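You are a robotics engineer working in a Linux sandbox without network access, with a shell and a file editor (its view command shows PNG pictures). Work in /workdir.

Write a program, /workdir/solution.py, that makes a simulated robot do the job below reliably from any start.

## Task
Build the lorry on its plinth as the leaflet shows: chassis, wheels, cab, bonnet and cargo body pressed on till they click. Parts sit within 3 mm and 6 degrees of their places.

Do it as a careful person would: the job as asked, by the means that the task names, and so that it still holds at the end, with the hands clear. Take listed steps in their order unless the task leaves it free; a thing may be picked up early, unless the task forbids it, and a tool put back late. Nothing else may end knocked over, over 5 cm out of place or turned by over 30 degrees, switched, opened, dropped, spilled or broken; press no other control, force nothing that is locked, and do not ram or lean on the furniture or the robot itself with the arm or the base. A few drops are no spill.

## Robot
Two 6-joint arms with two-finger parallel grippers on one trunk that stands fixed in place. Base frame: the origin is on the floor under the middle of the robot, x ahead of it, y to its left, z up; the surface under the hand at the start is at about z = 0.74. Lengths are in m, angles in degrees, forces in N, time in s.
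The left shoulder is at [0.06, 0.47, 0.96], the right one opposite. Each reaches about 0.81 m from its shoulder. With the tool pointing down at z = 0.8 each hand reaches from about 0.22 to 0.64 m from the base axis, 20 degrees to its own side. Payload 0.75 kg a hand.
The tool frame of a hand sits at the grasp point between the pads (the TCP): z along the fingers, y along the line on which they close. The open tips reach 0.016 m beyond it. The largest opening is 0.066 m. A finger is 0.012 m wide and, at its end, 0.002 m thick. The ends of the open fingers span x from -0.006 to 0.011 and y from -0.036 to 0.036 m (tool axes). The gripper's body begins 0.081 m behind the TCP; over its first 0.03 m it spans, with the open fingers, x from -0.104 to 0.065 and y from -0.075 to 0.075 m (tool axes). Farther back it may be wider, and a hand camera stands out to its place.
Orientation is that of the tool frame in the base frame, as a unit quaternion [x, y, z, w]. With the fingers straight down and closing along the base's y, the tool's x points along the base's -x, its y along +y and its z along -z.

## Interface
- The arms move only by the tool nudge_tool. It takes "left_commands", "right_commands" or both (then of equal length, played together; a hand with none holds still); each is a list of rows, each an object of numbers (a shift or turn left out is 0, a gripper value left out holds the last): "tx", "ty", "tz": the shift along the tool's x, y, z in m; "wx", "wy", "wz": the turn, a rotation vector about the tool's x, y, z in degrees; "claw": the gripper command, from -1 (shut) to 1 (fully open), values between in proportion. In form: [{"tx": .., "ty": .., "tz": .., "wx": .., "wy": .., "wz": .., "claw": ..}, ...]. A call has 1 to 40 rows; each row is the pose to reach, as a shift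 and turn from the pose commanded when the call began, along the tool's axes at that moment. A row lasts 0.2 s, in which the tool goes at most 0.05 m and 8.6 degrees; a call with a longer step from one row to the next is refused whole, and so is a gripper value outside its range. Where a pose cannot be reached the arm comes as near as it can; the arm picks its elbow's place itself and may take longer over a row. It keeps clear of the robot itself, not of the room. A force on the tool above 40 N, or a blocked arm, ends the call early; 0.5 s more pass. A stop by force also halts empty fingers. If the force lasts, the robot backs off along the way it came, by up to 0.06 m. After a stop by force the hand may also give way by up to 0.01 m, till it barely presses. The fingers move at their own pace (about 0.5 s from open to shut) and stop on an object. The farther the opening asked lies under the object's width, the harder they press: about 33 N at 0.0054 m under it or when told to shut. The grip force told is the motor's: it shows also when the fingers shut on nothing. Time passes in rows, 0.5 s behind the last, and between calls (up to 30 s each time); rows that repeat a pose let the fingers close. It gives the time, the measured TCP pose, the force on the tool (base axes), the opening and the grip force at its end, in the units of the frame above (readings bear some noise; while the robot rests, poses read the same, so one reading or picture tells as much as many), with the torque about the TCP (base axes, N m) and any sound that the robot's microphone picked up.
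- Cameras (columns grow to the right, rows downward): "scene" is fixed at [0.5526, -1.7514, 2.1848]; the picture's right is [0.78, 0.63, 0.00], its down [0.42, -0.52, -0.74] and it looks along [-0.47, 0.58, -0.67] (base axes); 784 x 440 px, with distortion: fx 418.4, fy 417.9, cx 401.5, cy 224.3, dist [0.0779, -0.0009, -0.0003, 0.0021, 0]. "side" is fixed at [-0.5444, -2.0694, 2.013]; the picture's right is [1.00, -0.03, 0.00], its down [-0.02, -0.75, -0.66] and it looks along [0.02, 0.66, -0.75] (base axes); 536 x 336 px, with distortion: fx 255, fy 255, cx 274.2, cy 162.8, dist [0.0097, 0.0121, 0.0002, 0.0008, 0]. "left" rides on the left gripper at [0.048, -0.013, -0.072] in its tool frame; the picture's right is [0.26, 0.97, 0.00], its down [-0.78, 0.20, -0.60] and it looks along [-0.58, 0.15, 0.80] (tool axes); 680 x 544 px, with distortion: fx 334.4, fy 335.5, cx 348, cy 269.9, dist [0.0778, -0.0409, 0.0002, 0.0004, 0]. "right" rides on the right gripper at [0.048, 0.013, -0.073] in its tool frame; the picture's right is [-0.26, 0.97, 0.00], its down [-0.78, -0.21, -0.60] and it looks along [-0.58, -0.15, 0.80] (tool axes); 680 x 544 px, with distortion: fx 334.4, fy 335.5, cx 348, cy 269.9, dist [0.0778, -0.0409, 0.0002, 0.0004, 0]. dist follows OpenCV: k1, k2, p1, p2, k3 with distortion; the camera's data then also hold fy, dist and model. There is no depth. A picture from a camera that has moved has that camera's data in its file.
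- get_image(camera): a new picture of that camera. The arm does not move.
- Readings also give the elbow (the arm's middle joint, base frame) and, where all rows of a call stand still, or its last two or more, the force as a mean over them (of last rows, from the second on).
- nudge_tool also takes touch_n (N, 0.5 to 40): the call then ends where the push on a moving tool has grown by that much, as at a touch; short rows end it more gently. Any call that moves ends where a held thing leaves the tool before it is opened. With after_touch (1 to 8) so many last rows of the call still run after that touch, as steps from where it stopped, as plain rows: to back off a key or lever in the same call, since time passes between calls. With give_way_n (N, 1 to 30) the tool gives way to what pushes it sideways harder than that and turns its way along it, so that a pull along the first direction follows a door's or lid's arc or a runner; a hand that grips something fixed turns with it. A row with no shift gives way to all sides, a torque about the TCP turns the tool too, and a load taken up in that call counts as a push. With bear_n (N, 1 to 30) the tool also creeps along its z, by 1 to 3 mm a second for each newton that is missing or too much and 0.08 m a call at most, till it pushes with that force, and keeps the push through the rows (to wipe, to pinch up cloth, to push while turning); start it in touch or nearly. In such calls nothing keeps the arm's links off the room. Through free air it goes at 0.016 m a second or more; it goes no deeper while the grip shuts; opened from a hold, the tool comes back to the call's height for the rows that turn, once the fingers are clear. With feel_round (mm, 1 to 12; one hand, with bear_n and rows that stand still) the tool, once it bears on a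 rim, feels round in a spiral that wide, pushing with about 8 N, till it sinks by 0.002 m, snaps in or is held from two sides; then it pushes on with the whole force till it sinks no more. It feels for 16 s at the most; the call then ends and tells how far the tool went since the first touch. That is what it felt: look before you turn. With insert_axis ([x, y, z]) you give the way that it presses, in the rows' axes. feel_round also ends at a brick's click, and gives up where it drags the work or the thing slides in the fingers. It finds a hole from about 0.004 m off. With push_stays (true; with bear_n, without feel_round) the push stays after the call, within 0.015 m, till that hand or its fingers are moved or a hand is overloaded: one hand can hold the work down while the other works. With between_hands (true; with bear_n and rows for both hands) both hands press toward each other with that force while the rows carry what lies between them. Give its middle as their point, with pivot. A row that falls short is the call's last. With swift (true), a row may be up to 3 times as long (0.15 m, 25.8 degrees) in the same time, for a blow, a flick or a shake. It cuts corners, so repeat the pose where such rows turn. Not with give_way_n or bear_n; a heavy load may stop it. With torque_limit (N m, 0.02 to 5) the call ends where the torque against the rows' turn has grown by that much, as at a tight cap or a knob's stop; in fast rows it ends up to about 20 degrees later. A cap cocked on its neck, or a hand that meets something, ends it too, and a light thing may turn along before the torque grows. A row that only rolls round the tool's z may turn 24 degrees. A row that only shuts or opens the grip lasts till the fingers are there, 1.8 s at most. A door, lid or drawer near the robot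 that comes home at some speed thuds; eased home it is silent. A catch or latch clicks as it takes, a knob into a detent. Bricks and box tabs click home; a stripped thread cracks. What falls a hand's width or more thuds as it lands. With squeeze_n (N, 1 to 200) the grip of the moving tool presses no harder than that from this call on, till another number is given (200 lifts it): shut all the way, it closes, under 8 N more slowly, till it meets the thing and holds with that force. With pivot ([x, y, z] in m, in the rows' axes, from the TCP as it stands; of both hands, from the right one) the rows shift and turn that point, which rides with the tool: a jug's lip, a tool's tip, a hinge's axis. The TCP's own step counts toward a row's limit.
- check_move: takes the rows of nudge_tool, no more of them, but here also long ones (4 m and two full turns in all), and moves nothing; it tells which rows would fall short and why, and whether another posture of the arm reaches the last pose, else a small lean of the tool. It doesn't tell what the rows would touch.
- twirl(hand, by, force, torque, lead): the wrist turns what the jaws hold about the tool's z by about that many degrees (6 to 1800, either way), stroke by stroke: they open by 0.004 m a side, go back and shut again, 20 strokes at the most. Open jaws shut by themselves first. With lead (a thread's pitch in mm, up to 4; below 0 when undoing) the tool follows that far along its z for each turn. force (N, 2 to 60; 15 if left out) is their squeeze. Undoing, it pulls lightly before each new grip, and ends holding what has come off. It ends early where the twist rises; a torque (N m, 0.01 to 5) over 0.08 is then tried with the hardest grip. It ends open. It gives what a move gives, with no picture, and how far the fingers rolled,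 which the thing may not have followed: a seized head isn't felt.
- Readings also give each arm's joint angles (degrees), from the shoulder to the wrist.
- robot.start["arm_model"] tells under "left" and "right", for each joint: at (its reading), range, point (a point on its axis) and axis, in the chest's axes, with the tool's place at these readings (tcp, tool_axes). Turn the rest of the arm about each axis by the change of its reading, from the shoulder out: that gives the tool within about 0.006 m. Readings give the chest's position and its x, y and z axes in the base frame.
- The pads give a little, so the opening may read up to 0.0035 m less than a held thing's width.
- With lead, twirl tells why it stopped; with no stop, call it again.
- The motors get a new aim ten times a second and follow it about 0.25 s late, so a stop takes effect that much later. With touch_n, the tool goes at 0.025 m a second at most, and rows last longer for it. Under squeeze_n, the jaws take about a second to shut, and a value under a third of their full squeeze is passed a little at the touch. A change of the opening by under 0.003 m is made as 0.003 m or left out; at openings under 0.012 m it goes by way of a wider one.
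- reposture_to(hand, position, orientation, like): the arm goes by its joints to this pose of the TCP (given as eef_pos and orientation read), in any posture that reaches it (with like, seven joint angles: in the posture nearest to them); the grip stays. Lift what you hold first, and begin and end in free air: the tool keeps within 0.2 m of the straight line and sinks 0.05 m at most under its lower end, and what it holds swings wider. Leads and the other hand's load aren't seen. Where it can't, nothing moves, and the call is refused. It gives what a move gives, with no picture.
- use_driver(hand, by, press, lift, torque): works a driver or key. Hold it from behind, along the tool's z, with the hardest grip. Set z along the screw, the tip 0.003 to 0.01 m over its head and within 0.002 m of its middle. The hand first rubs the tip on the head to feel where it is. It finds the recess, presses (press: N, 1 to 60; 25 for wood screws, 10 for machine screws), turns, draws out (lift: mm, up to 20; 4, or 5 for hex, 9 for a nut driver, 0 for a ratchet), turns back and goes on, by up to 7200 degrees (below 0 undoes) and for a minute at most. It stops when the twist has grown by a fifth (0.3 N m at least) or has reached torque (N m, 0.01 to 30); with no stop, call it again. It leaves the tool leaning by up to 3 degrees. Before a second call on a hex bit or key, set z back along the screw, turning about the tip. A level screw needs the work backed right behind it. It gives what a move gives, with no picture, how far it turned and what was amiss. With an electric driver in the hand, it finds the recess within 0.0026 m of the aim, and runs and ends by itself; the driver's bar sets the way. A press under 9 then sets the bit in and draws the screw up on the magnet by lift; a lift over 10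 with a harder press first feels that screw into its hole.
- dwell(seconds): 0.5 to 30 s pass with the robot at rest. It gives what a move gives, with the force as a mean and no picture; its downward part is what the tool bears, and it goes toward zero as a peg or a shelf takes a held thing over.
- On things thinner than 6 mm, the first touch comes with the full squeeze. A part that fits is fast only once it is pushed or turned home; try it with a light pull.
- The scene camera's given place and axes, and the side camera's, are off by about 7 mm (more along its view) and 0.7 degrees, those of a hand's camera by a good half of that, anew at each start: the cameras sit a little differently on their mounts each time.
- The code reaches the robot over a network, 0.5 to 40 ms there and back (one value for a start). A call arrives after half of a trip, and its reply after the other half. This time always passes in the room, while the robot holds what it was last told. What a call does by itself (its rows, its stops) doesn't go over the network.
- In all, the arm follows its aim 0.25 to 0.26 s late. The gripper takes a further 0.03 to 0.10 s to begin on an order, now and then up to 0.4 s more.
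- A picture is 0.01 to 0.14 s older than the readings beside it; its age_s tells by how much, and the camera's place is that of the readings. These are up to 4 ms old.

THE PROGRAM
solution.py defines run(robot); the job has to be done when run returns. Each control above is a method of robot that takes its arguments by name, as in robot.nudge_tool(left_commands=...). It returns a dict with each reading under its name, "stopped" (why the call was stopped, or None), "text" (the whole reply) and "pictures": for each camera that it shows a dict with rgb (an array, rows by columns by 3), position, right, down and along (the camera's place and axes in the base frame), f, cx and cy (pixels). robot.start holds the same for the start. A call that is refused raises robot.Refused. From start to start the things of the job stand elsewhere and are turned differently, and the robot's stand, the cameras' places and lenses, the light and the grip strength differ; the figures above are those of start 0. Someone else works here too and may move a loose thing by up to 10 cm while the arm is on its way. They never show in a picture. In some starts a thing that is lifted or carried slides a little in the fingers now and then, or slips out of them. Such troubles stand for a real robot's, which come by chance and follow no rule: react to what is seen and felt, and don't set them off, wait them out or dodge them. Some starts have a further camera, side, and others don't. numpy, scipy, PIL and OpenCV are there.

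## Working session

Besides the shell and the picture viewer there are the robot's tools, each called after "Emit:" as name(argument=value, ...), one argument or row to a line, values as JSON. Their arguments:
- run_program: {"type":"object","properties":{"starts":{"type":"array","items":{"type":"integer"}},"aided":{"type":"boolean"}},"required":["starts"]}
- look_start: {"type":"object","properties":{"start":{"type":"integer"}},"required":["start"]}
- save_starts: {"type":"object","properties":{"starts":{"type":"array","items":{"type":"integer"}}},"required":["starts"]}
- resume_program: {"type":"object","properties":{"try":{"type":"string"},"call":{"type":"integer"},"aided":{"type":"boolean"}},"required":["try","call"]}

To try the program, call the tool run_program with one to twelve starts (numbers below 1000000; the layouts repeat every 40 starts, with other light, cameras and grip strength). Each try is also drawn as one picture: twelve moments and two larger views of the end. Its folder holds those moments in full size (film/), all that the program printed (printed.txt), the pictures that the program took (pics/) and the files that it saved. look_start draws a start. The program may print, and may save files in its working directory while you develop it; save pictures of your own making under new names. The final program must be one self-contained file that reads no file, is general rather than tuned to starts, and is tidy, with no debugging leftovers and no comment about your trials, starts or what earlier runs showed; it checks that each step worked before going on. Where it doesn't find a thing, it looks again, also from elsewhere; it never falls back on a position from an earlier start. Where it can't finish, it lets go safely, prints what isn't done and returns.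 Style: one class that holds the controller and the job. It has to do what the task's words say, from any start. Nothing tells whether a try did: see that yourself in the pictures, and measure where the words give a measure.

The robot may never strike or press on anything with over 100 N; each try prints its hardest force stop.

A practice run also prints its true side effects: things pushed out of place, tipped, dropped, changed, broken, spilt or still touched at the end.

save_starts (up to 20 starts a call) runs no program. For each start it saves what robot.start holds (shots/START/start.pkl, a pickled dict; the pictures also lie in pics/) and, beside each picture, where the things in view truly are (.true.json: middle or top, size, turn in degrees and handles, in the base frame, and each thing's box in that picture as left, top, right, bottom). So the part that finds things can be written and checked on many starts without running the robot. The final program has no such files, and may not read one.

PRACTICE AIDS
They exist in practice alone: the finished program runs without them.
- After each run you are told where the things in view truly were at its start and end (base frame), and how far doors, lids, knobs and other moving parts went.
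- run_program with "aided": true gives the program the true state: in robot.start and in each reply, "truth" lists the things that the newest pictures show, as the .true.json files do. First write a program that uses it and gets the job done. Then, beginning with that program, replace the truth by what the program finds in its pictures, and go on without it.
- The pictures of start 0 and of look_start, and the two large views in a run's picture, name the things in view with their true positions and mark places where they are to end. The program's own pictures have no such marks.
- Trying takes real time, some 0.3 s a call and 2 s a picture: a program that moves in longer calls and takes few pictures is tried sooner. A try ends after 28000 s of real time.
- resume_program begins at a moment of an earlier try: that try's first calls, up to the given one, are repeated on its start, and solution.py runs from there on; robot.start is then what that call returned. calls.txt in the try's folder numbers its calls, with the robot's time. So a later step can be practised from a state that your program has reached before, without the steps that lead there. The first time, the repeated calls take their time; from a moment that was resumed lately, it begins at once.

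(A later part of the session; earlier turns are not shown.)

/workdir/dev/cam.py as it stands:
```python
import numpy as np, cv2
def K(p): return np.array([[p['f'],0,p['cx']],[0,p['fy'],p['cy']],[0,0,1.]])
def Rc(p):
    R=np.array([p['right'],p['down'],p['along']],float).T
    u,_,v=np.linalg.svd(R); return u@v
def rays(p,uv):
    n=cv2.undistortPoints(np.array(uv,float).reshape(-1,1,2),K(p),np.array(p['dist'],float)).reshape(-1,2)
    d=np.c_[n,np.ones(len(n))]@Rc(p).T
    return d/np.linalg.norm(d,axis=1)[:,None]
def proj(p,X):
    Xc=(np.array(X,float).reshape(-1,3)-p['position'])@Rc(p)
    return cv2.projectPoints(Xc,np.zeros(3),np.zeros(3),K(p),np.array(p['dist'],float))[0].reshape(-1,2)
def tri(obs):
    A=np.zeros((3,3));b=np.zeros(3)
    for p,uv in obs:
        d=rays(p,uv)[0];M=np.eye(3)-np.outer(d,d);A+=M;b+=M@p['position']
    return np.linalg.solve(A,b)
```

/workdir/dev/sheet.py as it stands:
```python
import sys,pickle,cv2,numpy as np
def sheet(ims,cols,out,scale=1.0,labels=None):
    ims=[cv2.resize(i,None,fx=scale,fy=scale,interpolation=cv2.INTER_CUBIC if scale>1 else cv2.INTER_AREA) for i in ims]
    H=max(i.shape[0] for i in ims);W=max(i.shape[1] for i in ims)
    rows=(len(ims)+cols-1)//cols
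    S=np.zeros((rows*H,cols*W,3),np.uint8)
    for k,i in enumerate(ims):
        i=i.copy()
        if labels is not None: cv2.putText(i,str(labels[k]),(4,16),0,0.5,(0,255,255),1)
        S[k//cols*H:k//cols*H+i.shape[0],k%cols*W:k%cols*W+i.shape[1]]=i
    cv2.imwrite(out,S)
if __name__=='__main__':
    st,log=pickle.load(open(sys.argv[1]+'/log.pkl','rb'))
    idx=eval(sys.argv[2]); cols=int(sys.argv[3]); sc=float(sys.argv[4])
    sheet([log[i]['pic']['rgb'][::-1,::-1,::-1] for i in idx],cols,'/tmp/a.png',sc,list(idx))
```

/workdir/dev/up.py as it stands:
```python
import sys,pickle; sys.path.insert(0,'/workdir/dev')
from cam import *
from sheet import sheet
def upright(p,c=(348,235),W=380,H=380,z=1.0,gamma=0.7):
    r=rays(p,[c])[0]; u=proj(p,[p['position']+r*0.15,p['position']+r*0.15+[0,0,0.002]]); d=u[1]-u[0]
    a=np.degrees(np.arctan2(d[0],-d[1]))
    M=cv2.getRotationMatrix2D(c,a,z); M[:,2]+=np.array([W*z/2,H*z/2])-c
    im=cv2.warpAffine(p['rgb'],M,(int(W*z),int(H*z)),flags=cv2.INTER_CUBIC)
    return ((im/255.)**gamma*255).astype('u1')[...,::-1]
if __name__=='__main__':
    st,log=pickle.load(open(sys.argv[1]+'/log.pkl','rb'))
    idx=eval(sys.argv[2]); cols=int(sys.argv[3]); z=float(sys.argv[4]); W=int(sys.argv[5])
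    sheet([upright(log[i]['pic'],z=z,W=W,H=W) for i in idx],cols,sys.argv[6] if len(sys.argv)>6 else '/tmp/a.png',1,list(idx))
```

View /tmp/a.png

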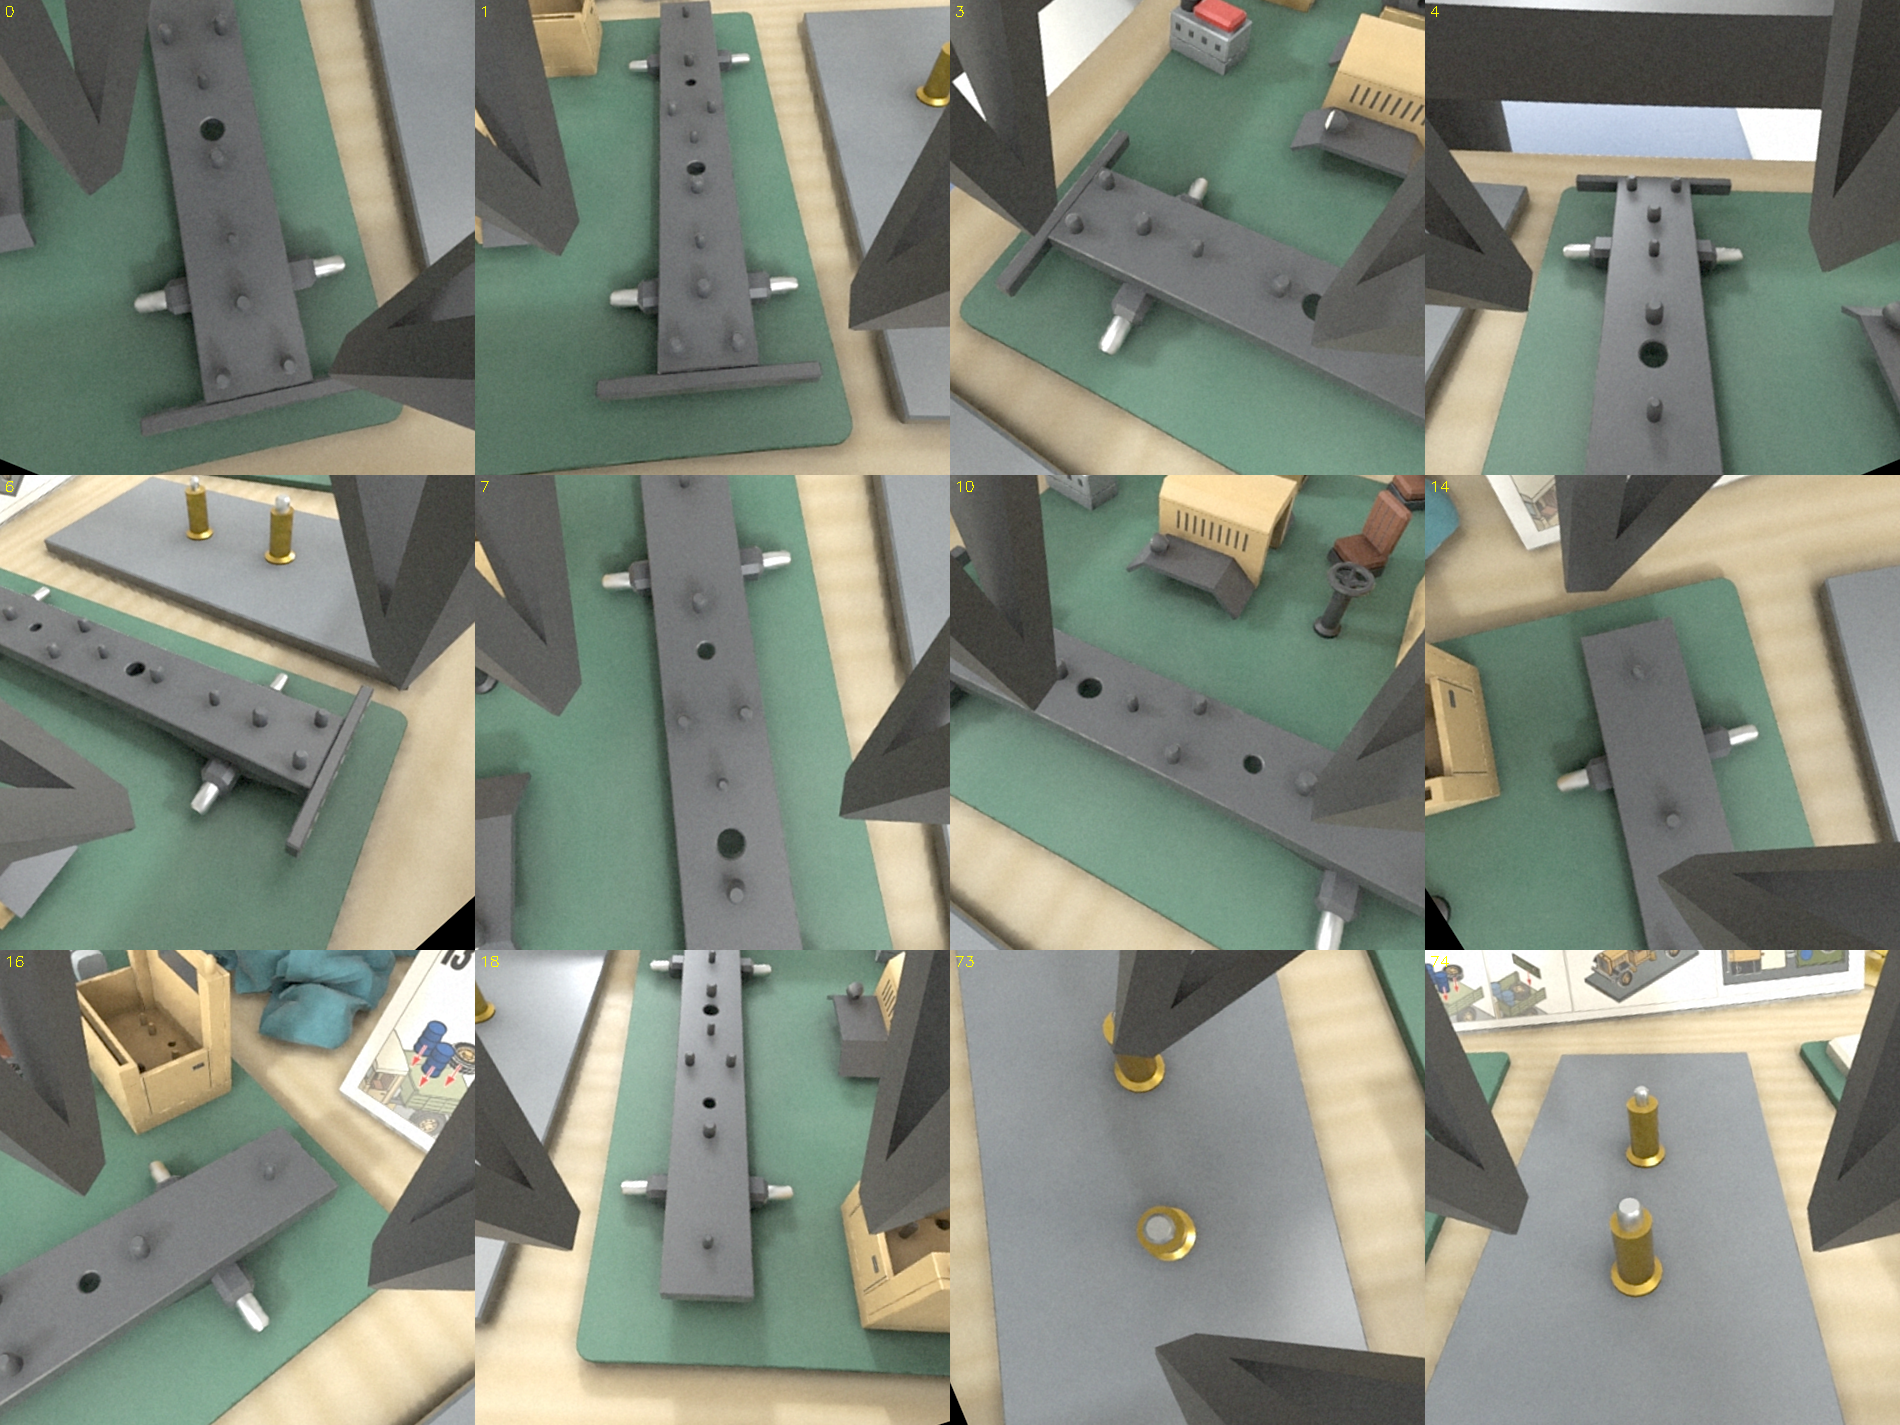

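View /tmp/b.png

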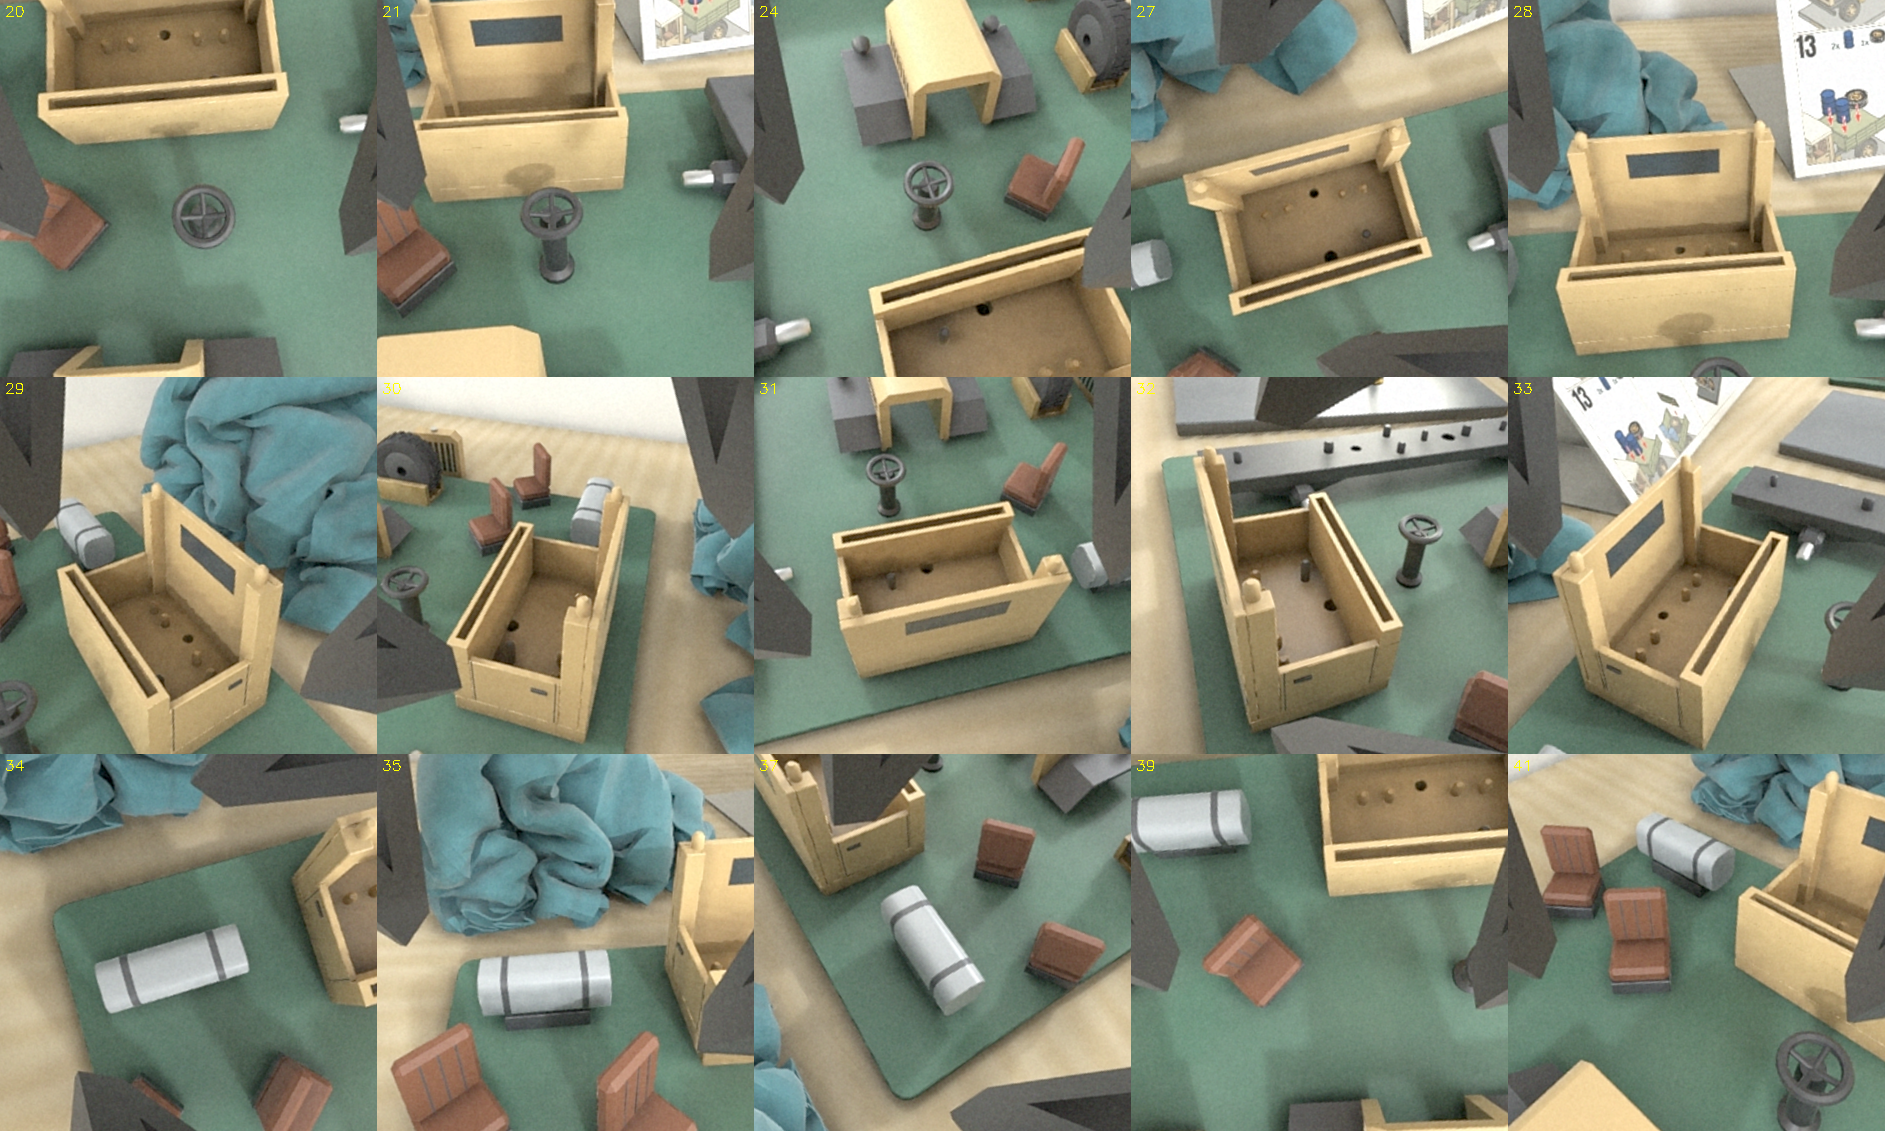

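```bash
cd /workdir; python3 dev/up.py runs/007_start5 '[46,47,48,50,52,53,54,55,57,58,60,62,63,65,67,68,69,70,71,72]' 5 1.3 290 /tmp/a.png; python3 dev/up.py runs/007_start5 '[85,86,87,88,89,91,92,98,99,100,103,104,106,107,108,109,110,116,118,121]' 5 1.2 320 /tmp/b.png
```

```text
(no output)
```

View /tmp/a.png

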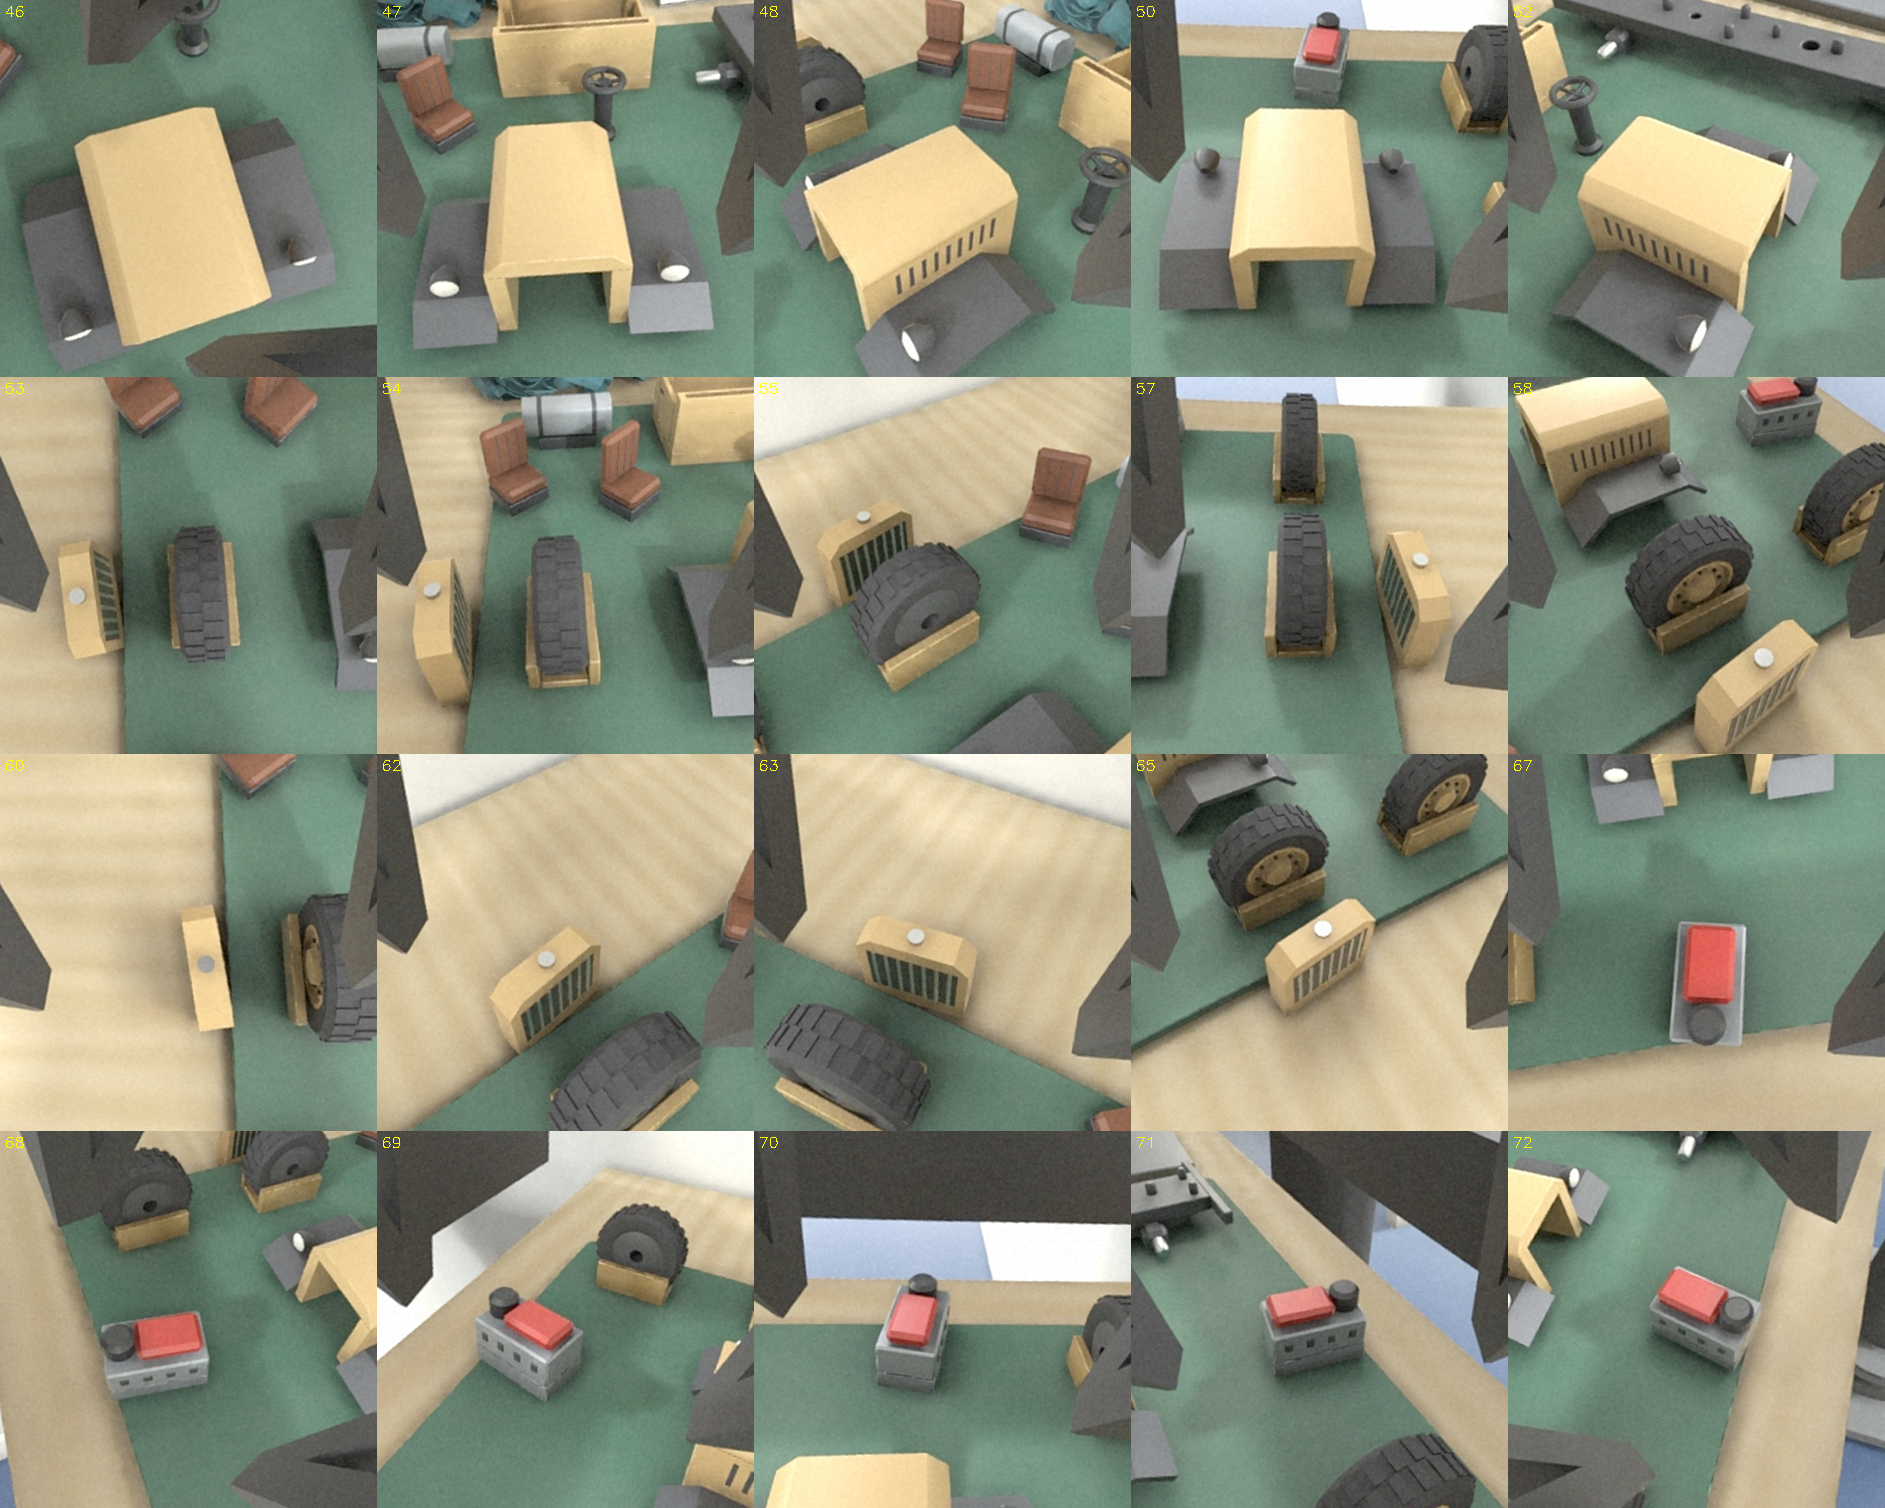

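View /tmp/b.png

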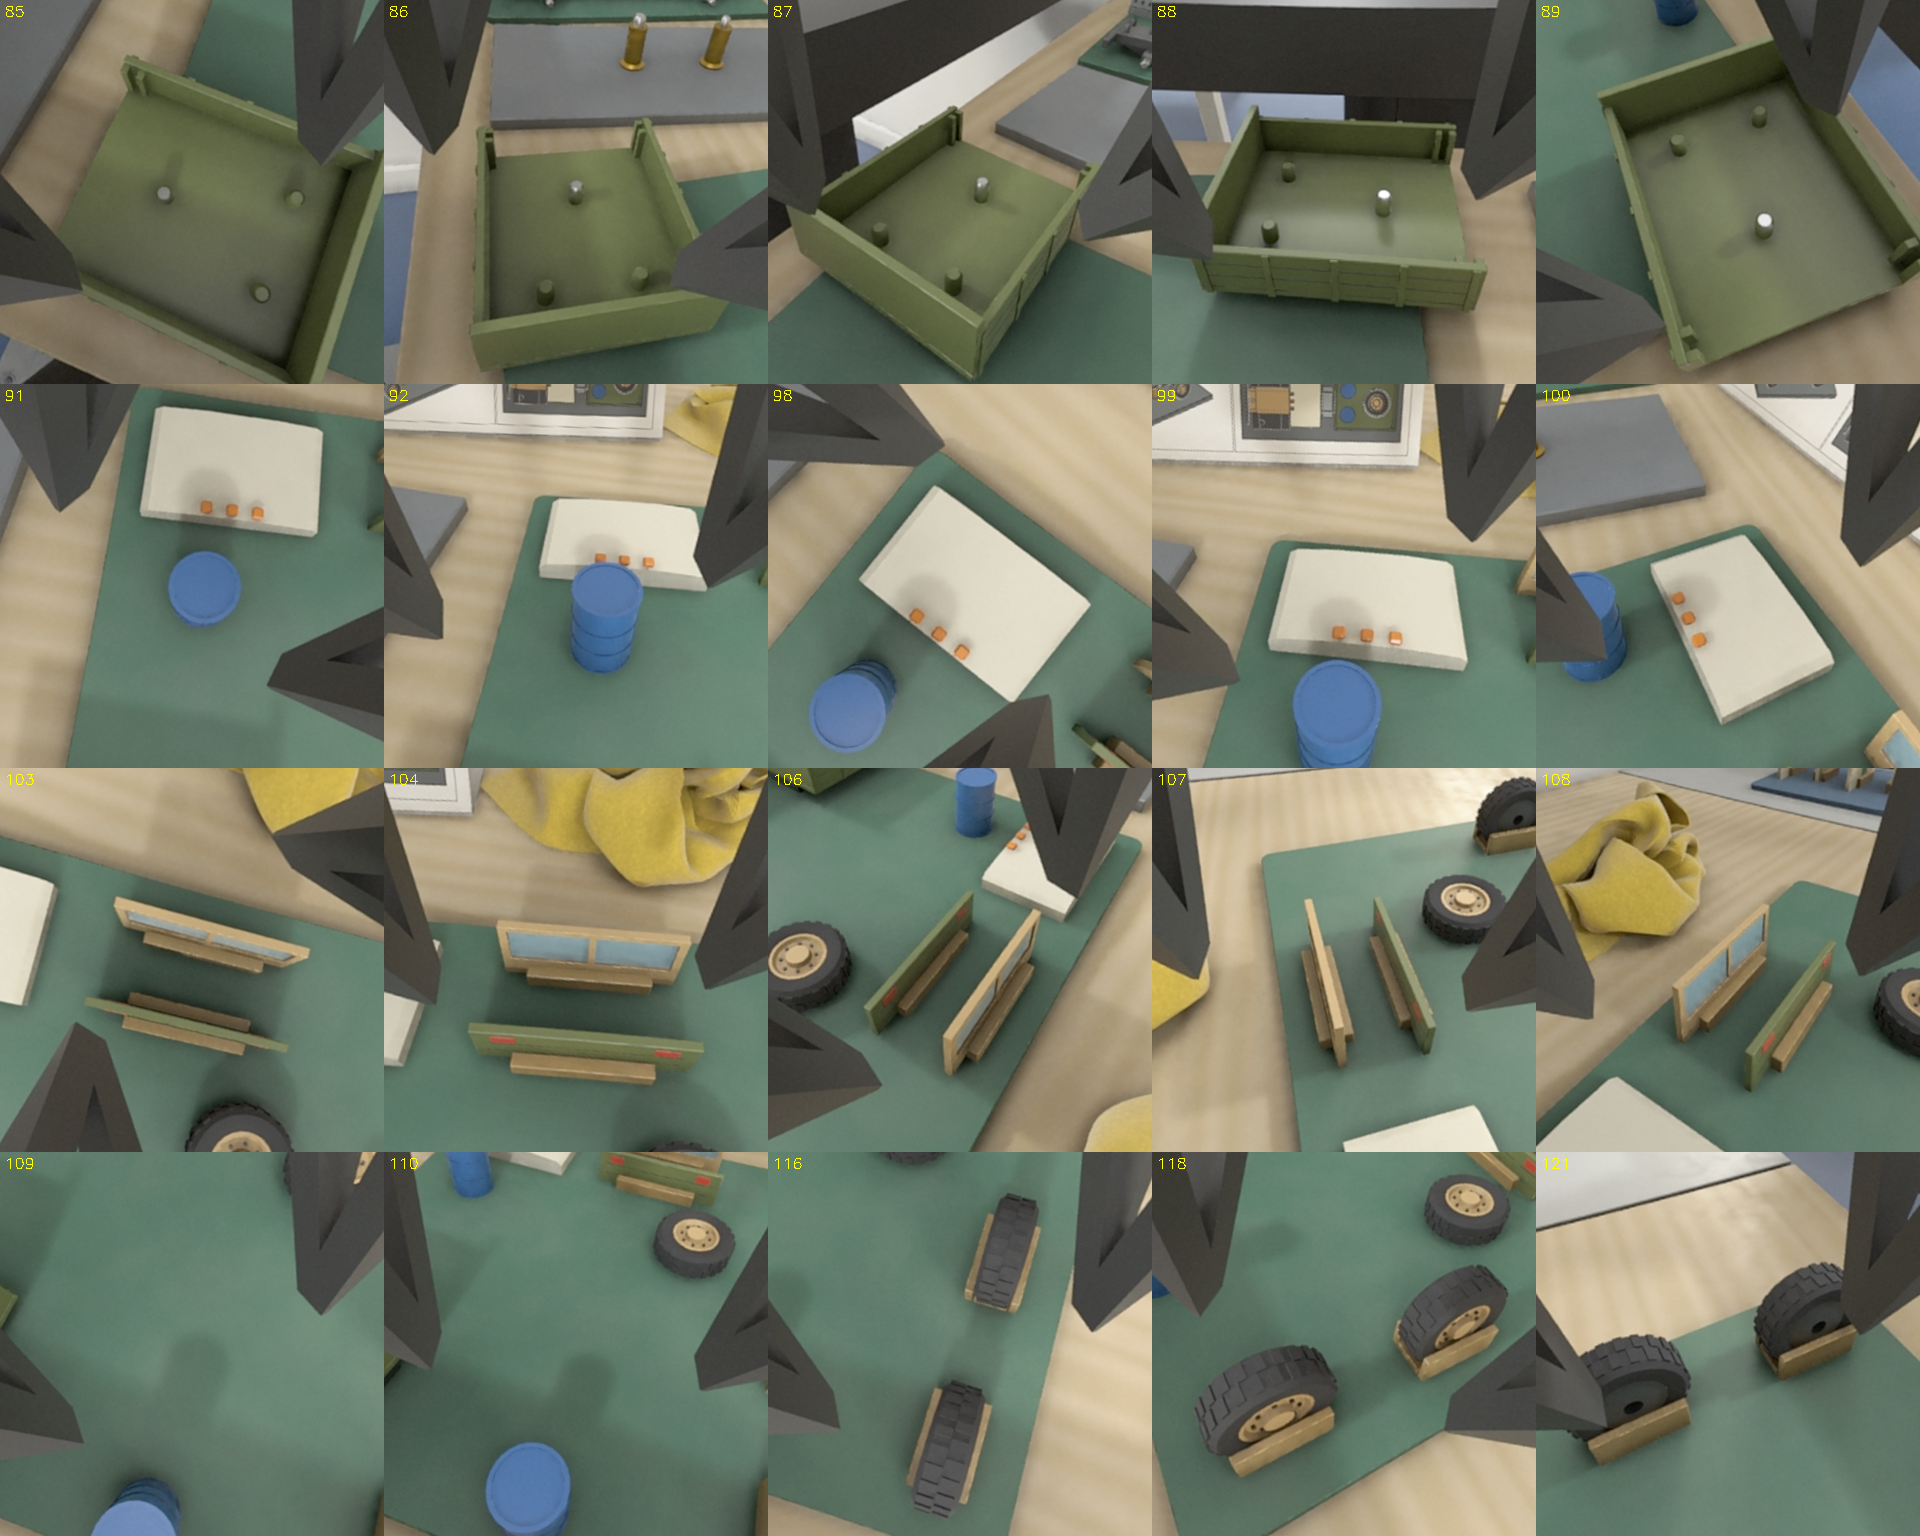

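```bash
cd /workdir
python3 - <<'EOF'
import sys; sys.path.insert(0,'dev')
from cam import *
import pickle
st,log=pickle.load(open('runs/007_start5/log.pkl','rb'))
masks={}
for h in ('left','right'):
    S=np.array([l['pic']['rgb'] for l in log if l['hand']==h]).max(3)
    m=(np.percentile(S,90,axis=0)<95).astype('u1'); m=cv2.morphologyEx(m,cv2.MORPH_OPEN,np.ones((5,5)))
    masks[h]=cv2.dilate(m,np.ones((9,9)))
pickle.dump(masks,open('dev/masks5.pkl','wb'))
ys=np.arange(0.65,-0.45,-0.0006); xs=np.arange(0.62,0.15,-0.0006)
Y,X=np.meshgrid(ys,xs); P=np.c_[X.ravel(),Y.ravel(),np.full(X.size,0.748)]
best=np.full(len(P),9.); out=np.zeros((len(P),3),'u1')
for l in log:
    p=l['pic']
    if p['along'][2]>-0.8: continue
    Xc=(P-p['position'])@Rc(p); k=np.where((Xc[:,2]>0.05)&(np.abs(Xc[:,0]/Xc[:,2])<0.95)&(np.abs(Xc[:,1]/Xc[:,2])<0.75))[0]
    d=np.hypot(*(P[k]-p['position'])[:,:2].T); s=d<best[k]; k=k[s]; d=d[s]
    if not len(k): continue
    uv=proj(p,P[k]).round().astype(int); g=(uv[:,0]>=0)&(uv[:,0]<680)&(uv[:,1]>=0)&(uv[:,1]<544)
    k,uv,d=k[g],uv[g],d[g]; g=masks[l['hand']][uv[:,1],uv[:,0]]==0
    out[k[g]]=p['rgb'][uv[g,1],uv[g,0]]; best[k[g]]=d[g]
im=out.reshape(X.shape+(3,))[...,::-1].copy()
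for y in np.arange(-0.4,0.65,0.05):
    c=int((0.65-y)/0.0006); cv2.line(im,(c,0),(c,8),(0,255,255)); cv2.putText(im,'%.2f'%y,(c-15,22),0,0.4,(0,255,255))
for x in np.arange(0.2,0.62,0.05):
    c=int((0.62-x)/0.0006); cv2.line(im,(0,c),(8,c),(0,255,255)); cv2.putText(im,'%.2f'%x,(10,c+4),0,0.4,(0,255,255))
cv2.imwrite('/tmp/a.png',im)
a=log[10]['pic']['rgb'][180:300,280:440]; b=log[88]['pic']['rgb'][180:300,280:440]
cv2.imwrite('/tmp/b.png',cv2.resize(np.hstack([a,b,cv2.resize(masks['left']*255,(150,120))[...,None].repeat(3,2)])[...,::-1],None,fx=3,fy=3,interpolation=cv2.INTER_NEAREST))
EOF
```

```text
(no output)
```

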